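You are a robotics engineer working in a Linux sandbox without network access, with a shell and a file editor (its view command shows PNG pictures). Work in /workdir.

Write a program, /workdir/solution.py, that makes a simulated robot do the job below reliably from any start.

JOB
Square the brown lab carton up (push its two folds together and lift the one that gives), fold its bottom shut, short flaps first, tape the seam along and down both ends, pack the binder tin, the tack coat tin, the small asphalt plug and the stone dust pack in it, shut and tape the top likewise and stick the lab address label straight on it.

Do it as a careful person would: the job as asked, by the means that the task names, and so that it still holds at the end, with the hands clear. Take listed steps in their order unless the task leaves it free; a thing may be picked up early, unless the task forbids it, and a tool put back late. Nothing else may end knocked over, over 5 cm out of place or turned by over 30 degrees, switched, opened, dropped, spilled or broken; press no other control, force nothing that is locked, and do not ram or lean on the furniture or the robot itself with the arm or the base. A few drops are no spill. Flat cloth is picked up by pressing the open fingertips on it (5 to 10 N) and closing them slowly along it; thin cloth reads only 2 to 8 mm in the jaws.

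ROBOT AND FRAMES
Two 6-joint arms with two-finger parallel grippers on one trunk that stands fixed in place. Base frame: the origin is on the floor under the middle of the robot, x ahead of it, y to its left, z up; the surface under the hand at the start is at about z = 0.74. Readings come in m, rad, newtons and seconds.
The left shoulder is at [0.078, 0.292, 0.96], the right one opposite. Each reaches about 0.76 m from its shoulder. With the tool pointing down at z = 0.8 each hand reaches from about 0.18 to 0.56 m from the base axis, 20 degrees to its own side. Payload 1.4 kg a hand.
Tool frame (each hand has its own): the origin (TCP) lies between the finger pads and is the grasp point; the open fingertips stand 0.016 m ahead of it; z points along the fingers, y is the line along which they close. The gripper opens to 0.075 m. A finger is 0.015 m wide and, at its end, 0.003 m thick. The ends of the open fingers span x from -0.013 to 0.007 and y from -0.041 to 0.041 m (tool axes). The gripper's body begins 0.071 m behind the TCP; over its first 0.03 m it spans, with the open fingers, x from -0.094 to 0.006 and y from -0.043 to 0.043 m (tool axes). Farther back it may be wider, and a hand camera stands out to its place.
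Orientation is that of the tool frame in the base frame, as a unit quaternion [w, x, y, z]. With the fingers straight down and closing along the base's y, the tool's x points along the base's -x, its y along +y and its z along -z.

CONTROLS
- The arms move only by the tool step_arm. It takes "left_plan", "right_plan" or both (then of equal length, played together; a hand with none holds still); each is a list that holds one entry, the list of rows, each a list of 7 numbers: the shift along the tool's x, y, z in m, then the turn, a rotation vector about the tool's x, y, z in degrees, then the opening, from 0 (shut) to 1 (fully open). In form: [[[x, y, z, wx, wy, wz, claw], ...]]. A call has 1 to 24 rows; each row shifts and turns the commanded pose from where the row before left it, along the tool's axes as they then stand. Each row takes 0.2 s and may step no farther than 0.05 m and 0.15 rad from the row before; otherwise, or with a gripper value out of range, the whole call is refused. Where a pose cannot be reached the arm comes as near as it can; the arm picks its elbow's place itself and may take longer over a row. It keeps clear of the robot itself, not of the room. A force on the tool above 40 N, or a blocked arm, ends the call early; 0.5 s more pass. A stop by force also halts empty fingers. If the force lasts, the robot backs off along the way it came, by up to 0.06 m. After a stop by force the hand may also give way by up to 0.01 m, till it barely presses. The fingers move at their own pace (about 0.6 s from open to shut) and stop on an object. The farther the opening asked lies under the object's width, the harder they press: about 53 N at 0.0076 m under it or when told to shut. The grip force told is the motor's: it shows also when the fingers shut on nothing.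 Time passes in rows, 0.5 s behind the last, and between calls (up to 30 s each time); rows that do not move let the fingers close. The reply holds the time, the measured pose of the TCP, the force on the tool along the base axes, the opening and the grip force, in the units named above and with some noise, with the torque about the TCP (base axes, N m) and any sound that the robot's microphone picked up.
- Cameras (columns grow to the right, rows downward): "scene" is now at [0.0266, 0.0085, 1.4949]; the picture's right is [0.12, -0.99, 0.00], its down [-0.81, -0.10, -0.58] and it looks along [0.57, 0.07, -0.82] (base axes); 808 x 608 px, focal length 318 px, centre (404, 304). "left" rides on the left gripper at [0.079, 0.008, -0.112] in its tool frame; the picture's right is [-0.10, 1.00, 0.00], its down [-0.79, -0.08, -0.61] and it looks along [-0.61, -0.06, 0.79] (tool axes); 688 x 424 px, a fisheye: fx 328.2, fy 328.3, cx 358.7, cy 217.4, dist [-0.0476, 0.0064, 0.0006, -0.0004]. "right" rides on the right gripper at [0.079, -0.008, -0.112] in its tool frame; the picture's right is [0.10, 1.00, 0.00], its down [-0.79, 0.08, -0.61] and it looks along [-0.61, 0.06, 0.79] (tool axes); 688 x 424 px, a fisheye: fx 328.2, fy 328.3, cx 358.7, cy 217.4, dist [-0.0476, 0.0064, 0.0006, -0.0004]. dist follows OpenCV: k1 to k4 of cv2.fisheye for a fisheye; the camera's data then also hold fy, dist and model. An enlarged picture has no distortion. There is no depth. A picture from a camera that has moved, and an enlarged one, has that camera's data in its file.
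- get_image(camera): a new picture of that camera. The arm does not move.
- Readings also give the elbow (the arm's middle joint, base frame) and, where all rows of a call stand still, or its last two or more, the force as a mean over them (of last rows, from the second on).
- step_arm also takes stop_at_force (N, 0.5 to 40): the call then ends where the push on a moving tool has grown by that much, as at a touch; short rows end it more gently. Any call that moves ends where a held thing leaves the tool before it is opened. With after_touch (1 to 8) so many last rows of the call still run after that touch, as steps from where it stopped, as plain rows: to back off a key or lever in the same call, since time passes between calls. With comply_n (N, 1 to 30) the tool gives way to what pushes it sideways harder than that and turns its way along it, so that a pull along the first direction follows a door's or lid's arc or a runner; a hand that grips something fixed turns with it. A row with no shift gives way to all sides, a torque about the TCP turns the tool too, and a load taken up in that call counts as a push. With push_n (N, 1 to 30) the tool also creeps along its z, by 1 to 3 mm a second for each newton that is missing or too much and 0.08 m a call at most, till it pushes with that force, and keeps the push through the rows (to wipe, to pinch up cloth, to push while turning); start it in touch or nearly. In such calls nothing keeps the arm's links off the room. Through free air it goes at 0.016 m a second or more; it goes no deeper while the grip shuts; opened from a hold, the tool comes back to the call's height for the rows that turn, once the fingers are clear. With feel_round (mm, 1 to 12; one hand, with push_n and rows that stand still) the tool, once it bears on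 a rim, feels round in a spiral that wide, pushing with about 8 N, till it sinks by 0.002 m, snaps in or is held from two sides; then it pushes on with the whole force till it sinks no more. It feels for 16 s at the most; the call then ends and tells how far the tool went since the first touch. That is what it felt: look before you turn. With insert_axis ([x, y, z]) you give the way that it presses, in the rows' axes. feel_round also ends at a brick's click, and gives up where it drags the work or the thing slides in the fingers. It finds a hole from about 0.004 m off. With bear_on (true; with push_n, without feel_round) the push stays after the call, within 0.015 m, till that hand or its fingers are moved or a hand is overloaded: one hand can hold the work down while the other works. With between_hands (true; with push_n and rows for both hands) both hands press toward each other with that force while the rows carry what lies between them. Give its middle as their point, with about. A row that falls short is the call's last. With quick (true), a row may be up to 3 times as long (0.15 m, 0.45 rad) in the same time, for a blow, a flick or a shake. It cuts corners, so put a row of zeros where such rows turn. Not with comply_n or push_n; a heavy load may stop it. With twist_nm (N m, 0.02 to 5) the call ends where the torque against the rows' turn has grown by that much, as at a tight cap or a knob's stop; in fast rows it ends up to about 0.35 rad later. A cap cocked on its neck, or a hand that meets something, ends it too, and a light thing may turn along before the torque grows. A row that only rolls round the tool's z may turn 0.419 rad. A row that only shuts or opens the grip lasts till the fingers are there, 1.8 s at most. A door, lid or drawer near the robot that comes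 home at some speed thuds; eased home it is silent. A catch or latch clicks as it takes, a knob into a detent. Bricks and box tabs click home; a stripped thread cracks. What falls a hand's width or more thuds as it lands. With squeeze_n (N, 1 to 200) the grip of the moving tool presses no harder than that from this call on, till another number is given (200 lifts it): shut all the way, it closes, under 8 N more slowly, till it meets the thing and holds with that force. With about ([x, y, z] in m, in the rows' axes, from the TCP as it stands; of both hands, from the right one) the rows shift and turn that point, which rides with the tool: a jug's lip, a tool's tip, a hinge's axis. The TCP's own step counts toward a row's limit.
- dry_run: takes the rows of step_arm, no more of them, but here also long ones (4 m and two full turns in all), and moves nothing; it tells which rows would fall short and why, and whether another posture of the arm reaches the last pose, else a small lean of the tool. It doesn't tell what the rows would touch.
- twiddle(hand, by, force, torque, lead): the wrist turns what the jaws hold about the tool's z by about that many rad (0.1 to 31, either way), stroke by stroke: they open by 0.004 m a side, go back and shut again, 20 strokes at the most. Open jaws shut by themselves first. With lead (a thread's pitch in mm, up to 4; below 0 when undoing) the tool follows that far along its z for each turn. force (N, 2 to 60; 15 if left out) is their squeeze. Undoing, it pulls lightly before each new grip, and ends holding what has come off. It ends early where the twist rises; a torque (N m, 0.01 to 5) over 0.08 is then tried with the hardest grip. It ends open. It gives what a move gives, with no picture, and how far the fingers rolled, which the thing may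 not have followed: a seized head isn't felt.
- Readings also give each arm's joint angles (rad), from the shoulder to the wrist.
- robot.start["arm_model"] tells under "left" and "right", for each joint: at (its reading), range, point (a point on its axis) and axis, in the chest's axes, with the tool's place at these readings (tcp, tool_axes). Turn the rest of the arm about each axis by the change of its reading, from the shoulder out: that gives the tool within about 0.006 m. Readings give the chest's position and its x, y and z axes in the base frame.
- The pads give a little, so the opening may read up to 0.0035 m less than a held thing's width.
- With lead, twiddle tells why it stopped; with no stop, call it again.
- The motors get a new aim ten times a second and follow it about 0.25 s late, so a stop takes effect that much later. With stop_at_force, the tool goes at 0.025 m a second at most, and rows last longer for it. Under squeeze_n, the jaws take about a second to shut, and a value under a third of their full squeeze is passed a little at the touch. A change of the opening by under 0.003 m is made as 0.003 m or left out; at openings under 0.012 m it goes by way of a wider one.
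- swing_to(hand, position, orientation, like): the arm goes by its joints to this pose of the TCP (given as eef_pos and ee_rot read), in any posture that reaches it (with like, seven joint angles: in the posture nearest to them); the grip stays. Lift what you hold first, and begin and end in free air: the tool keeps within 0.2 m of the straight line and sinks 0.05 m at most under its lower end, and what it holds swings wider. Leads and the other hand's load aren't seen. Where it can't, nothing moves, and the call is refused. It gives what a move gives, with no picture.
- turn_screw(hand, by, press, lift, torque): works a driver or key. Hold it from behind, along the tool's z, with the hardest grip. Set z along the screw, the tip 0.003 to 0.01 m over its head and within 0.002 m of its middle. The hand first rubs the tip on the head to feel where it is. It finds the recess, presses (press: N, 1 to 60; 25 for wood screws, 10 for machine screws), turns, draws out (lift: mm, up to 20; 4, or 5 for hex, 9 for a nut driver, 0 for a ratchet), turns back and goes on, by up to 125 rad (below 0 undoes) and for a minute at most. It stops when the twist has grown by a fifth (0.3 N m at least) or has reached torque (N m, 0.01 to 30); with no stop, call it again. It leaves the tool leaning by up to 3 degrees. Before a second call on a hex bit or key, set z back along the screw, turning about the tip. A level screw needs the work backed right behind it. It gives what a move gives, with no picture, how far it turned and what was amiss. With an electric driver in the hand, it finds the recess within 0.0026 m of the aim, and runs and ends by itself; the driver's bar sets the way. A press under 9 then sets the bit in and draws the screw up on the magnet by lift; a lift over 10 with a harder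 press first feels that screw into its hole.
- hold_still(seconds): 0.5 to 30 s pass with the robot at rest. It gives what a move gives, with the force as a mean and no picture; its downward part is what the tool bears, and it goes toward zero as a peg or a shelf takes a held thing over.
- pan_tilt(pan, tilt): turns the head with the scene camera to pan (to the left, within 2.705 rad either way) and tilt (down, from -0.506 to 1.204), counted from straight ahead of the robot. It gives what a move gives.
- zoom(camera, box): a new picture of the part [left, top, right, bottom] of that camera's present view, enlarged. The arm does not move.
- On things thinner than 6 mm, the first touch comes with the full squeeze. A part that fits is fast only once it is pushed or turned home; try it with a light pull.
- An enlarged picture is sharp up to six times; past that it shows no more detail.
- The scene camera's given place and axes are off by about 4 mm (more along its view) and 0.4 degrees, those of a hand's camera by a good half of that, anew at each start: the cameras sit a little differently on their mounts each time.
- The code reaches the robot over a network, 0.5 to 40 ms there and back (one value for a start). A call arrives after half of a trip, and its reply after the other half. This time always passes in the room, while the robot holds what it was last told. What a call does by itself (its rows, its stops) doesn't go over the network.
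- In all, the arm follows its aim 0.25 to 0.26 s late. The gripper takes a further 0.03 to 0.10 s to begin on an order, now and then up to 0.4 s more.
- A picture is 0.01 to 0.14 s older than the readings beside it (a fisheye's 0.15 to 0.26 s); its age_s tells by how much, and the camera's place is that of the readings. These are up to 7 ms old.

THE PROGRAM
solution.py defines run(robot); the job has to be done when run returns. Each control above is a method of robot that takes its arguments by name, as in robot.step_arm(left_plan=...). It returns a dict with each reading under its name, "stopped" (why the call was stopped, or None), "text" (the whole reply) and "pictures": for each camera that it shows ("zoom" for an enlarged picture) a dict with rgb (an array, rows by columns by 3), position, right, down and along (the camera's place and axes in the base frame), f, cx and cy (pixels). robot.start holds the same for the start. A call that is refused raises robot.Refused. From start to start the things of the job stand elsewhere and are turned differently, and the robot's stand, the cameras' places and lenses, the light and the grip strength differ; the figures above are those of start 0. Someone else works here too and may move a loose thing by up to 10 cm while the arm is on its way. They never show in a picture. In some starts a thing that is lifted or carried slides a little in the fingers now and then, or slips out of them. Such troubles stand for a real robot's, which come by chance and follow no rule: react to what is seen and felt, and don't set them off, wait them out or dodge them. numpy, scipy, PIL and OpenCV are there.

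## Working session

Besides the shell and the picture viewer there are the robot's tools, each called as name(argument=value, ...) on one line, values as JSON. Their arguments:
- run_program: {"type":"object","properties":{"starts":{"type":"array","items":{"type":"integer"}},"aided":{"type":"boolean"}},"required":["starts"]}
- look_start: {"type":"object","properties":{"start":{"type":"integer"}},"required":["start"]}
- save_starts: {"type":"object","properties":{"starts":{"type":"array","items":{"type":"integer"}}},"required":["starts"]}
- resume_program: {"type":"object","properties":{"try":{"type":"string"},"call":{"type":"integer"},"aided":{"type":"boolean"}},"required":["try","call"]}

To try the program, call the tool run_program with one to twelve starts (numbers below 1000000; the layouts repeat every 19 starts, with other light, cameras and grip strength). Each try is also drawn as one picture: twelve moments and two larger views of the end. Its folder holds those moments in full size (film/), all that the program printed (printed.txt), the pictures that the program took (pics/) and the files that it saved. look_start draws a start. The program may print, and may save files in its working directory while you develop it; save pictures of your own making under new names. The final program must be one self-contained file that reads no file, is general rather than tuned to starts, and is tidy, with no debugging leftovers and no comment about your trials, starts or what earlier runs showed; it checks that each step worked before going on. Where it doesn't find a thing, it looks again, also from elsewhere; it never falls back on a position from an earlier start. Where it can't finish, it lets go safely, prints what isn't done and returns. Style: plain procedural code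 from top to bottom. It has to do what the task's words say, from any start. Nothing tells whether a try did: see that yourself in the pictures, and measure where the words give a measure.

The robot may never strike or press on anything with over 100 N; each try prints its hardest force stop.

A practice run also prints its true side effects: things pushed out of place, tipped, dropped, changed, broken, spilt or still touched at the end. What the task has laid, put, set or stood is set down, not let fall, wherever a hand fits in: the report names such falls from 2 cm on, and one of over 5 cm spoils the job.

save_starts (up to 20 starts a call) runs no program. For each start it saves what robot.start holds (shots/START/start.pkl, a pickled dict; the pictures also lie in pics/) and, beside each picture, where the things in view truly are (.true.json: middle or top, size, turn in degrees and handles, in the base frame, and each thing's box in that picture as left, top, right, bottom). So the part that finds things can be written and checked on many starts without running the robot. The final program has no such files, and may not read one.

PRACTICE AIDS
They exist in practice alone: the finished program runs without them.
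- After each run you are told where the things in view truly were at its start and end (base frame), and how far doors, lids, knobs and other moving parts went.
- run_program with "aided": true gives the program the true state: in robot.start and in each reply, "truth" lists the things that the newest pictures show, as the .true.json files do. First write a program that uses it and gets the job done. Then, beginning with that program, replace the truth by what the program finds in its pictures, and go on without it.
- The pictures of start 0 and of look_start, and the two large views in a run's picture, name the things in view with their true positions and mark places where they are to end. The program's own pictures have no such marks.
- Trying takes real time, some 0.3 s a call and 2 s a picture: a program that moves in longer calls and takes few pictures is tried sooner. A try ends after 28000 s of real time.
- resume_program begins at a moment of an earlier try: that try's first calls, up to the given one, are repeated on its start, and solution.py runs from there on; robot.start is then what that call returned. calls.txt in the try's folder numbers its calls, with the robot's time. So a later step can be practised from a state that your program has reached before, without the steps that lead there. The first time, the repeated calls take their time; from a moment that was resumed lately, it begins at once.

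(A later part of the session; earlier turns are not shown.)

View /tmp/s.png

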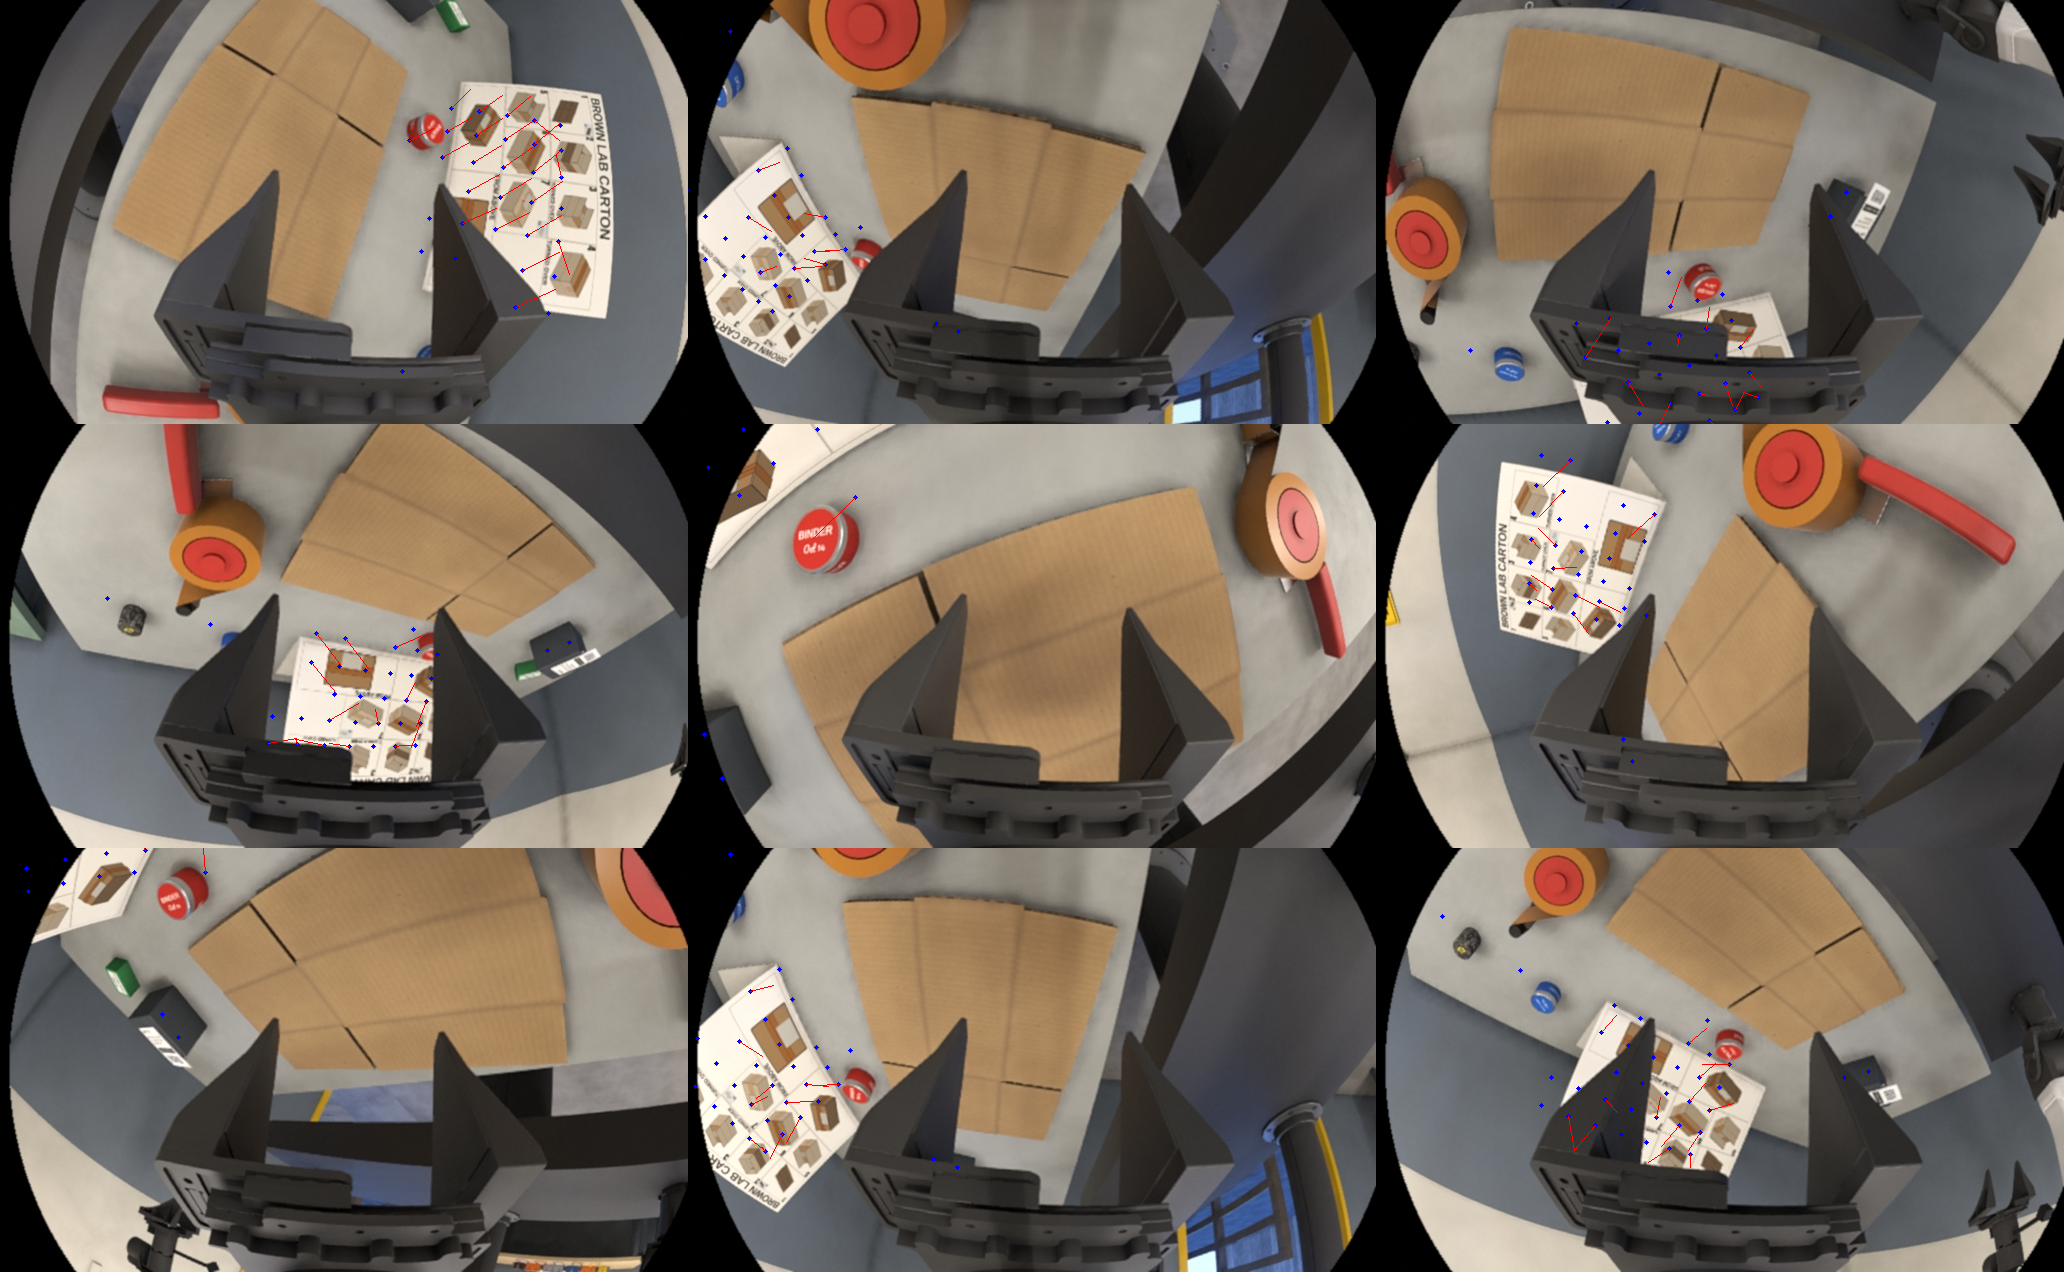

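```bash
cd /workdir; ls; ls src dev; wc -l src/*.py; cat src/10_base.py
```

```text
dev
pics
runs
shots
solution.py
src
start0
dev:
__pycache__
base0.py
carve.py
e1.py
e10.py
e11.py
e12.py
e13.py
e14.py
e15.py
e16.py
e17.py
e18.py
e19.py
e2.py
e20.py
e21.py
e22.py
e23.py
e24.py
e25.py
e26.py
e27.py
e28.py
e29.py
e3.py
e30.py
e31.py
e32.py
e33.py
e34.py
e35.py
e36.py
e37.py
e38.py
e4.py
e5.py
e6.py
e7.py
e8.py
e9.py
kin.py
layouts.py
lib.py
mock.py
rect.py
search_far.py
search_tape.py
sheet.py
t1.py
t10.py
t11.py
t2.py
t3.py
t4.py
t5.py
t6.py
t7.py
t8.py
t9.py
use.sh
vis.py
vox0.npy
vox1.npy

src:
10_base.py
20_shapes.py
30_pictures.py
40_finding.py
50_calibrate.py
  197 src/10_base.py
  128 src/20_shapes.py
  183 src/30_pictures.py
  138 src/40_finding.py
   93 src/50_calibrate.py
  739 total
"""Square up the lab carton, tape its bottom, pack it, tape its top and label it.

Lengths are in metres, forces in newtons, joint angles in radians and all other angles in degrees.
A pose is a pair of a position and a rotation matrix. The carton's axes are u (along its seam, to
the robot's right) and v (across the seam, away from the robot).
"""
from itertools import product
from types import SimpleNamespace

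import cv2
import numpy as np
from scipy.optimize import least_squares
from scipy.spatial import cKDTree
from scipy.spatial.transform import Rotation

X, Y, Z = np.eye(3)
TABLE = 0.74
SIDE = {"left": 1.0, "right": -1.0}
OTHER = {"left": "right", "right": "left"}
OPEN = 0.075

S = SimpleNamespace()  # what is known of the robot and the table


class Trouble(Exception):
    """A step did not work."""


# ---------------------------------------------------------------- geometry

def unit(v):
    return np.asarray(v, float) / np.linalg.norm(v)


def cos(angle):
    return np.cos(np.radians(angle))


def sin(angle):
    return np.sin(np.radians(angle))


def cross(a, b):
    return np.array([a[1] * b[2] - a[2] * b[1], a[2] * b[0] - a[0] * b[2], a[0] * b[1] - a[1] * b[0]])


def rot(axis, angle):
    x, y, z = unit(axis)
    k = np.array([[0, -z, y], [z, 0, -x], [-y, x, 0]])
    return np.eye(3) + sin(angle) * k + (1 - cos(angle)) * k @ k


def rotvec(R):
    return Rotation.from_matrix(R).as_rotvec()


def turned(vector):
    return Rotation.from_rotvec(vector).as_matrix()


def heading(v):
    return np.degrees(np.arctan2(v[1], v[0]))


def toward(angle):
    return np.array([cos(angle), sin(angle), 0.0])


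def level(p, z):
    return np.array([p[0], p[1], z])


def apart(a, b):
    """Distance in the table's plane."""
    return float(np.hypot(a[0] - b[0], a[1] - b[1]))


def between(a, b, share):
    return a[0] + (b[0] - a[0]) * share, a[1] @ turned(rotvec(a[1].T @ b[1]) * share)


def tool(azimuth=0.0, pitch=0.0, roll=0.0, yaw=0.0):
    """Fingers down with the camera toward the robot, then pitched forward, swung left and rolled."""
    return rot(Z, azimuth) @ rot(Y, -pitch) @ np.diag([-1.0, 1, -1]) @ rot(X, -yaw) @ rot(Z, roll)


def axes(x, z):
    return np.column_stack([x, cross(z, x), z])


# ---------------------------------------------------------------- the arms' kinematics

LOW = np.array([-2.583, -1.535, 0.035, -1.535, -1.535, -2.059])
HIGH = np.array([2.583, 2.059, 3.054, 1.535, 1.535, 2.059])
UPPER, FORE, FORE_BEND, WRIST, HAND, CRANK = 0.2639, 0.2522, 0.2402, 0.074, 0.1662, 0.044
STIFFNESS = np.array([80, 80, 80, 10, 10, 10.0])  # of the motors, N m per rad
GIVE = np.array([0, 0.0015, 0.0015, 0.012, 0.012, 0.012])  # between motor and link, rad per N m


def base(hand):
    return np.array([0.06, 0.3 * SIDE[hand], 0.96])


def chain(hand, q):
    """The tool's pose, and a point and an axis for each joint."""
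    out = np.array([np.cos(q[0]), np.sin(q[0]), 0.0])
    side = np.array([-out[1], out[0], 0.0])
    pitch = q[1] + q[2] + q[3]
    upper, fore, last, below = (out * np.sin(a) + Z * np.cos(a)
                                for a in (q[1], q[1] + q[2] - FORE_BEND, pitch, pitch + np.pi / 2))
    shoulder = base(hand) + 0.02 * out
    elbow = shoulder + UPPER * upper
    wrist = elbow + FORE * fore
    knuckle = wrist + WRIST * last
    z = last * np.cos(q[4]) + side * np.sin(q[4])
    x = below * np.cos(q[5]) + cross(z, below) * np.sin(q[5])
    return ((knuckle + HAND * z + CRANK * x, axes(x, z)),
            np.array([base(hand), shoulder, elbow, wrist, knuckle, knuckle]),
            np.array([Z, side, side, side, -below, z]))


def forward(hand, q):
    return chain(hand, q)[0]


def inverse(hand, pose):
    """Joint angles for a pose; beyond its reach the arm is left stretched."""
    p, R = pose
    x, z = R[:, 0], R[:, 2]
    knuckle = p - HAND * z - CRANK * x - base(hand)
    azimuth = np.arctan2(knuckle[1], knuckle[0])
    out = np.array([np.cos(azimuth), np.sin(azimuth), 0.0])
    yaw = np.arcsin(np.clip(z[1] * out[0] - z[0] * out[1], -1, 1))
    pitch = (np.arctan2(z @ out, z[2]) + np.pi / 4) % (2 * np.pi) - np.pi / 4
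    below = out * np.cos(pitch) - Z * np.sin(pitch)
    roll = np.arctan2(x @ cross(z, below), x @ below)
    a, b = knuckle @ out - 0.02 - WRIST * np.sin(pitch), knuckle[2] - WRIST * np.cos(pitch)
    bend = np.arccos(np.clip((a * a + b * b - UPPER ** 2 - FORE ** 2) / (2 * UPPER * FORE), -1, 1))
    shoulder = np.arctan2(a, b) - np.arctan2(FORE * np.sin(bend), UPPER + FORE * np.cos(bend))
    return np.array([azimuth, shoulder, bend + FORE_BEND, pitch - shoulder - bend - FORE_BEND, yaw, roll])


def levers(hand, q, point):
    """How a point on the hand moves with each joint, a row per joint."""
    _, origins, pivots = chain(hand, q)
    return np.cross(pivots, point - origins)


def sag(hand, q):
    """How far each link hangs off its motor under the arm's own weight."""
    (p, R), origins, pivots = chain(hand, q)
    centres = np.array([origins[1:3].mean(0), origins[2:4].mean(0), origins[4], p + R @ [-0.03, 0, -0.1]])
    carried = np.array([[1, 1, .35, .65]] * 2 + [[0, 1, .35, .65], [0, 0, .35, .65]] + [[0, 0, 0, .65]] * 2)
    moments = carried @ centres - carried.sum(1)[:, None] * origins
    return -9.81 * GIVE * (pivots[:, 0] * moments[:, 1] - pivots[:, 1] * moments[:, 0])


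def true_pose(hand, q, error):
    """Where the tool is when the motors read q, given the six joints' and the base's errors."""
    p, R = forward(hand, q + error[:6] + sag(hand, q))
    return p + error[6:9], R


def motor_angles(hand, pose):
    """What the motors must read for the tool to be truly at a pose."""
    q = inverse(hand, (pose[0] - S.error[hand][6:9], pose[1]))
    return q - S.error[hand][:6] - sag(hand, q)


def freedom(hand, pose):
    """How far the nearest joint is from its limit; below zero the pose is out of reach."""
    q = inverse(hand, (pose[0] - S.error[hand][6:9], pose[1]))
    stretch = 0.5 * (q[2] - FORE_BEND - 0.15)
    q = q - S.error[hand][:6]
    return min((q - LOW).min(), (HIGH - q).min(), stretch)


def pushing(hand, pose, force, point=None):
    """The aim that makes the soft arm, resting at a pose, push with a force at a point (the fingertips)."""
    point = tip_of(pose) if point is None else point
    q = inverse(hand, pose)
    return forward(hand, q + levers(hand, q, point) @ force * (1 / STIFFNESS + GIVE))


def tip_of(pose):
    return pose[0] + 0.016 * pose[1][:, 2]


def tip_at(point, R, offset=(0, 0, 0)):
    """The pose that puts the fingertips, or a spot beside them in tool axes, at a point."""
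    return point - R @ (np.asarray(offset) + 0.016 * Z), R


def moved(pose, shift):
    return pose[0] + shift, pose[1]
```

```bash
cd /workdir; cat src/20_shapes.py src/30_pictures.py
```

```text
# ---------------------------------------------------------------- shapes of the things

ITEMS = {"binder tin": ("red", (0.0275, 0.0275, 0.018)),
         "tack coat tin": ("blue", (0.0275, 0.0275, 0.018)),
         "small asphalt plug": ("dark", (0.0255, 0.0255, 0.019)),
         "stone dust pack": ("green", (0.0375, 0.025, 0.017))}
PACK = "stone dust pack"
POSTER = np.array([0.42, 0.297])
LABEL = np.array([0.114, 0.076])
LABEL_Z = 0.815
GUN_Z = 0.769
GUN_HUB = np.array([0.036, 0.009, 0.0])
GUN_ROLLER = np.array([0.142, -0.0505, 0.0])
LONG, SHORT, WALL, FLAP, BOARD = 0.25, 0.17, 0.101, 0.086, 0.004


def part(centre, R, half, round_=False):
    """A box, or a cylinder about its third axis."""
    return SimpleNamespace(centre=np.asarray(centre, float), R=R, half=np.asarray(half, float), round=round_)


def placed(parts, p, R):
    return [part(p + R @ a.centre, R @ a.R, a.half, a.round) for a in parts]


BOX_CORNERS = np.array(list(product((-1, 1), repeat=3)), float)
RIM_POINTS = np.array([[cos(a), sin(a), z] for a in range(0, 360, 15) for z in (-1, 1)])


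def corners(a):
    return a.centre + ((RIM_POINTS if a.round else BOX_CORNERS) * a.half) @ a.R.T


def distances(a, points):
    """From points to a part, below zero inside it."""
    d = np.abs((points - a.centre) @ a.R)
    if a.round:
        d = np.column_stack([np.hypot(d[:, 0], d[:, 1]) - a.half[0], d[:, 2] - a.half[2]])
    else:
        d = d - a.half
    return np.linalg.norm(np.maximum(d, 0), axis=1) + np.minimum(d.max(1), 0)


def skin(parts, spacing=0.02):
    """Points spread over the surfaces of parts."""
    points = []
    for a in parts:
        if a.round:
            points.append(np.vstack([corners(a), a.centre + a.R[:, 2] * a.half[2], a.centre - a.R[:, 2] * a.half[2]]))
        else:
            grid = np.array(list(product(*(np.linspace(-1, 1, int(2 * h / spacing) + 2) for h in a.half))))
            points.append(a.centre + (grid[np.abs(grid).max(1) == 1] * a.half) @ a.R.T)
    return np.vstack(points)


GUN = [part(GUN_HUB, np.eye(3), (0.054, 0.054, 0.026), True),
       part((-0.092, -0.018, 0), np.eye(3), (0.063, 0.011, 0.016)),
       part(GUN_ROLLER, np.eye(3), (0.013, 0.013, 0.026), True),
       part((0.108, -0.022, 0), rot(Z, -40), (0.032, 0.01, 0.026)),
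       part((-0.035, 0.015, -0.005), np.eye(3), (0.02, 0.018, 0.02))]


def carton_parts(centre, R, fold=90.0, upper=(0, 0, 0, 0), lower=(0, 0, 0, 0)):
    """Walls and flaps. R holds u, the way across and the way up the tube; the flaps' angles are
    those of the left, right, near and far one, 0 when open and 90 when shut."""
    slant = toward(fold)
    walls = ((-LONG / 2 * X, slant, SHORT, 1), (LONG / 2 * X, slant, SHORT, -1),
             (-SHORT / 2 * slant, X, LONG, -1), (SHORT / 2 * slant, X, LONG, 1))
    parts = []
    for k, (middle, along, length, sense) in enumerate(walls):
        out = sense * cross(Z, along)
        middle = middle + BOARD / 2 * out
        parts.append(part(middle, axes(along, Z), (length / 2, BOARD / 2, WALL / 2)))
        for up, angles in ((Z, upper), (-Z, lower)):
            way = cos(angles[k]) * up - sin(angles[k]) * out
            hinge = middle + (WALL / 2 - BOARD * (length == SHORT)) * up
            parts.append(part(hinge + FLAP / 2 * way, axes(along, way), (length / 2 - 0.003, BOARD / 2, FLAP / 2)))
    return placed(parts, centre, R)


def carton_centre(thing):
    height = {"lying": BOARD + SHORT / 2 * sin(thing.fold), "on flaps": WALL / 2 + FLAP, "upright": WALL / 2 + 0.002}
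    return level(thing.at, TABLE + height[thing.stance])


def shape(name, thing):
    """The parts of a thing that stands at thing.at, turned by thing.yaw."""
    R = rot(Z, thing.yaw)
    if name == "carton":
        R = R @ rot(X, 90) if thing.stance == "lying" else R
        return carton_parts(carton_centre(thing), R, thing.fold, thing.upper, thing.lower)
    if name == "gun":
        return placed(GUN, level(thing.at, GUN_Z), R)
    if name == "label":
        return [part(level(thing.at, LABEL_Z), R, (*LABEL / 2, 0.0005))]
    if name == "feeder":
        return [part(level(thing.at, TABLE + 0.0375), R, (0.059, 0.06, 0.0375))]
    if name == "poster":
        R = R @ rot(Y, thing.lean)
        return [part(level(thing.at, TABLE) + POSTER[1] / 2 * R[:, 2], R, (0.0005, *POSTER / 2))]
    half = ITEMS[name][1]
    return [part(level(thing.at, TABLE + half[2]), R, half, name != PACK)]


def changed(thing, **changes):
    return SimpleNamespace(**{**vars(thing), **changes})


def wedge(sense):
    """Points on one shut finger."""
    rows = [np.linspace([0.007 + 0.009 * s, sense * thick, 0.016 - 0.058 * s],
                        [-0.008 - 0.052 * s, sense * thick, 0.016 - 0.058 * s], 2 + int(3 * s))
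            for s in np.linspace(0, 1, 5) for thick in (0, 0.003 + 0.023 * s)]
    return np.vstack(rows + [skin([part((-0.037, sense * 0.014, -0.054), np.eye(3), (0.055, 0.014, 0.008))], 0.03)])


FINGERS = (wedge(1), wedge(-1))
HAND_BLOCKS = [skin([part(centre, np.eye(3), half)], 0.03) for centre, half in (
    ((-0.038, 0, -0.068), (0.058, 0.045, 0.012)), ((-0.055, 0, -0.108), (0.045, 0.035, 0.028)),
    ((-0.043, 0, -0.168), (0.043, 0.042, 0.032)), ((0.085, 0, -0.12), (0.015, 0.02, 0.015)),
    ((0.035, 0, -0.12), (0.035, 0.005, 0.005)))]


def hand_blocks(width):
    """The hand as clouds of points in tool axes, each one convex."""
    return [FINGERS[0] + width / 2 * Y, FINGERS[1] - width / 2 * Y] + HAND_BLOCKS


# ---------------------------------------------------------------- pictures

def project(picture, points):
    x, y, z = np.moveaxis((points - picture.position) @ picture.R, -1, 0)
    if picture.dist is None:
        scale = 1 / np.maximum(z, 1e-3)
    else:
        radius = np.hypot(x, y) + 1e-12
        angle = np.arctan2(radius, z)
        scale = angle * np.polyval([*picture.dist[::-1], 1], angle ** 2) / radius
    return np.stack([x * scale, y * scale], -1) * picture.f + picture.middle


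def rays(picture, pixels):
    """Lines of sight of a picture without distortion."""
    flat = (np.asarray(pixels, float) - picture.middle) / picture.f
    return np.concatenate([flat, np.ones_like(flat[..., :1])], -1) @ picture.R.T


def meet(picture, sight, point, normal):
    """Where lines of sight meet a plane."""
    return picture.position + sight * ((point - picture.position) @ normal / (sight @ normal))[..., None]


def sample(picture, image, points):
    pixels = project(picture, points).astype(np.float32)
    return cv2.remap(image, pixels[..., 0], pixels[..., 1], cv2.INTER_LINEAR)


def read_pose(reply, hand):
    return np.array(reply[hand + "_eef_pos"]), Rotation.from_quat(np.roll(reply[hand + "_ee_rot"], -1)).as_matrix()


def developed(reply, key, camera):
    """A picture of a reply, with the camera's place as the robot tells it."""
    data = reply["pictures"][key]
    R = Rotation.from_matrix(np.column_stack([data["right"], data["down"], data["along"]])).as_matrix()
    picture = SimpleNamespace(camera=camera, rgb=np.asarray(data["rgb"]), f=data["f"], dist=data.get("dist"),
                              middle=np.array([data["cx"], data["cy"]]) - 0.5, told=(np.array(data["position"]), R))
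    if camera != "scene":
        p, held = read_pose(reply, camera)
        picture.q = inverse(camera, (p, held))
        picture.mount = held.T @ (picture.told[0] - p), held.T @ R
    return corrected(picture, S.error)


def corrected(picture, errors):
    """The picture with its camera where it truly was."""
    error = errors[picture.camera]
    if picture.camera == "scene":
        return changed(picture, position=picture.told[0] + error[:3], R=turned(error[3:]) @ picture.told[1])
    p, R = true_pose(picture.camera, picture.q, error)
    return changed(picture, position=p + R @ (picture.mount[0] + error[9:12]),
                   R=R @ turned(error[12:]) @ picture.mount[1])


def photo(camera):
    if camera != "scene":
        ask("hold_still", seconds=0.5)
    return developed(ask("get_image", camera=camera), camera, camera)


def close_up(point, radius):
    """An enlarged picture of the scene camera round a point."""
    wide = S.overview
    height, width = wide.rgb.shape[:2]
    half = np.clip(radius * wide.f / ((point - wide.position) @ wide.R[:, 2]), height / 12, height / 2 - 1)
    half = np.array([half * width / height, half])
    middle = np.clip(project(wide, point), half, [width, height] - half)
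    return developed(ask("zoom", camera="scene", box=[float(a) for a in (*(middle - half), *(middle + half))]),
                     "zoom", "scene")


def aimed(picture, point, radius, size=420):
    """The part of a picture round a point, as seen by a camera without distortion that looks straight at it."""
    along = unit(point - picture.position)
    view = changed(picture, R=axes(unit(cross(picture.R[:, 1], along)), along), dist=None,
                   f=size / 2 * max(np.linalg.norm(point - picture.position) / radius, 0.7),
                   middle=np.full(2, size / 2 - 0.5))
    points = view.position + rays(view, np.moveaxis(np.indices((size, size))[::-1], 0, -1))
    view.rgb = sample(picture, picture.rgb, points)
    view.grey = table_colour(picture)
    return view


def table_colour(picture):
    """The colour of the bare table in this picture, against which all other colours are judged."""
    grid = np.stack(np.meshgrid(np.arange(0.28, 0.75, 0.005), np.arange(-0.6, 0.6, 0.005), [TABLE]), -1)[:, :, 0]
    pixels = sample(picture, picture.rgb, grid).reshape(-1, 3).astype(float)
    pixels = pixels[(pixels.min(1) > 0.72 * pixels.max(1)) & (pixels.mean(1) > 85) & (pixels.mean(1) < 200)]
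    if len(pixels) > 150:
        S.grey[picture.camera] = np.median(pixels, 0)
    return S.grey[picture.camera]


def ramp(values, low, high):
    return np.clip((values - low) / (high - low), 0, 1)


def likeness(rgb, grey, colour):
    """For each pixel, from 0 to 1, how well it fits a named colour."""
    logs = np.log(cv2.GaussianBlur(rgb.astype(np.float32), (0, 0), 1.0) + 4) - np.log(np.float32(grey) + 4)
    red, yellow, light = logs[..., 0] - logs[..., 1], logs[..., 1] - logs[..., 2], logs.mean(-1)
    warm, plain = red + yellow, ramp(np.abs(red) + np.abs(yellow), 0.4, 0.2)
    if colour == "card":
        return ramp(warm, 0.1, 0.4) * ramp(yellow - 0.4 * red, -0.05, 0.05) * ramp(light, -2.2, -1.8)
    if colour == "bare card":
        return ramp(warm, 0.1, 0.4) * ramp(warm, 0.9, 0.7) * ramp(light, -1.6, -1.2)
    if colour == "gun":
        return ramp(warm, 0.4, 0.8)
    if colour == "red":
        return ramp(red - yellow, 0.15, 0.5)
    if colour == "orange":
        return ramp(yellow, 0.4, 0.55) * ramp(red, 0.25, 0.35)
    if colour == "blue":
        return ramp(-warm, 0.2, 0.6) * ramp(-yellow, 0.05, 0.2)
    if colour == "green":
        return ramp(yellow - red, 0.15, 0.55) * ramp(-red, 0.05, 0.25)
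    if colour == "dark":
        return ramp(light, -0.3, -0.6) * ramp(np.abs(warm), 0.7, 0.4)
    if colour == "white":
        return ramp(light, 0.05, 0.25) * plain
    return ramp(light, -0.5, -0.3) * ramp(np.abs(red) + np.abs(yellow), 0.16, 0.1)


def outline(picture, clouds):
    """The mask of the pixels that convex clouds of points cover."""
    mask = np.zeros(picture.rgb.shape[:2], np.uint8)
    for cloud in clouds:
        if picture.dist is None:
            cloud = cloud[(cloud - picture.position) @ picture.R[:, 2] > 0.01]
        if len(cloud) > 2:
            pixels = np.clip(project(picture, cloud), -4000, 4000) * 16
            cv2.fillConvexPoly(mask, cv2.convexHull(pixels.astype(np.int32)), 1, shift=4)
    return mask


def hidden(picture, names=()):
    """The mask of the pixels that the robot, the named things or the picture's border take up."""
    clouds = [np.array([[x, y, 0.86] for x in np.linspace(-0.1, 0.152, 8) for y in np.linspace(-0.4, 0.4, 9)])]
    for hand in SIDE:
        p, R = pose(hand)
        blocks = hand_blocks(width(hand))
        own = picture.camera == hand
        clouds += [p + block @ R.T for block in (blocks[:3] if own else blocks)]
        if not own:
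            joints = chain(hand, inverse(hand, (p, R)))[1]
            clouds += [np.vstack([joints[k] + 0.04 * BOX_CORNERS, joints[k + 1] + 0.035 * BOX_CORNERS]) for k in (1, 2, 3)]
    clouds += [corners(a) for name in names if name in S.things for a in shape(name, S.things[name])]
    mask = outline(picture, clouds) | (picture.rgb.max(-1) == 0)
    return cv2.dilate(mask, np.ones((7, 7), np.uint8))


def match(views, colour, parts_for, start, steps, ignore=()):
    """Fit the outline of a shape to the pixels of a colour. Gives the shape's numbers, the share of
    its visible outline that has the colour, and the share of it that is visible."""
    seen = [1 - hidden(view, ignore) for view in views]
    gains = [(2 * likeness(view.rgb, view.grey, colour) - 1) * mask for view, mask in zip(views, seen)]

    def masks(numbers):
        clouds = [corners(a) for a in parts_for(numbers)]
        return [outline(view, clouds) for view in views]

    def score(numbers):
        return sum(cv2.sumElems(cv2.copyTo(gain, mask))[0] for gain, mask in zip(gains, masks(numbers)))

    best, steps = np.array(start, float), np.diag(steps)
    steps = steps[steps.any(1)]
    top = score(best)
    for scale in (1, 0.5, 0.25, 0.12, 0.06, 0.03):
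        for _ in range(12):
            before = top
            for step in np.vstack([steps, -steps]) * scale:
                value = score(best + step)
                if value > top:
                    best, top = best + step, value
            if top == before:
                break
    final = masks(best)
    visible = sum(int((mask & free).sum()) for mask, free in zip(final, seen))
    return best, 0.5 + 0.5 * top / max(visible, 1), visible / max(sum(int(mask.sum()) for mask in final), 1)
```

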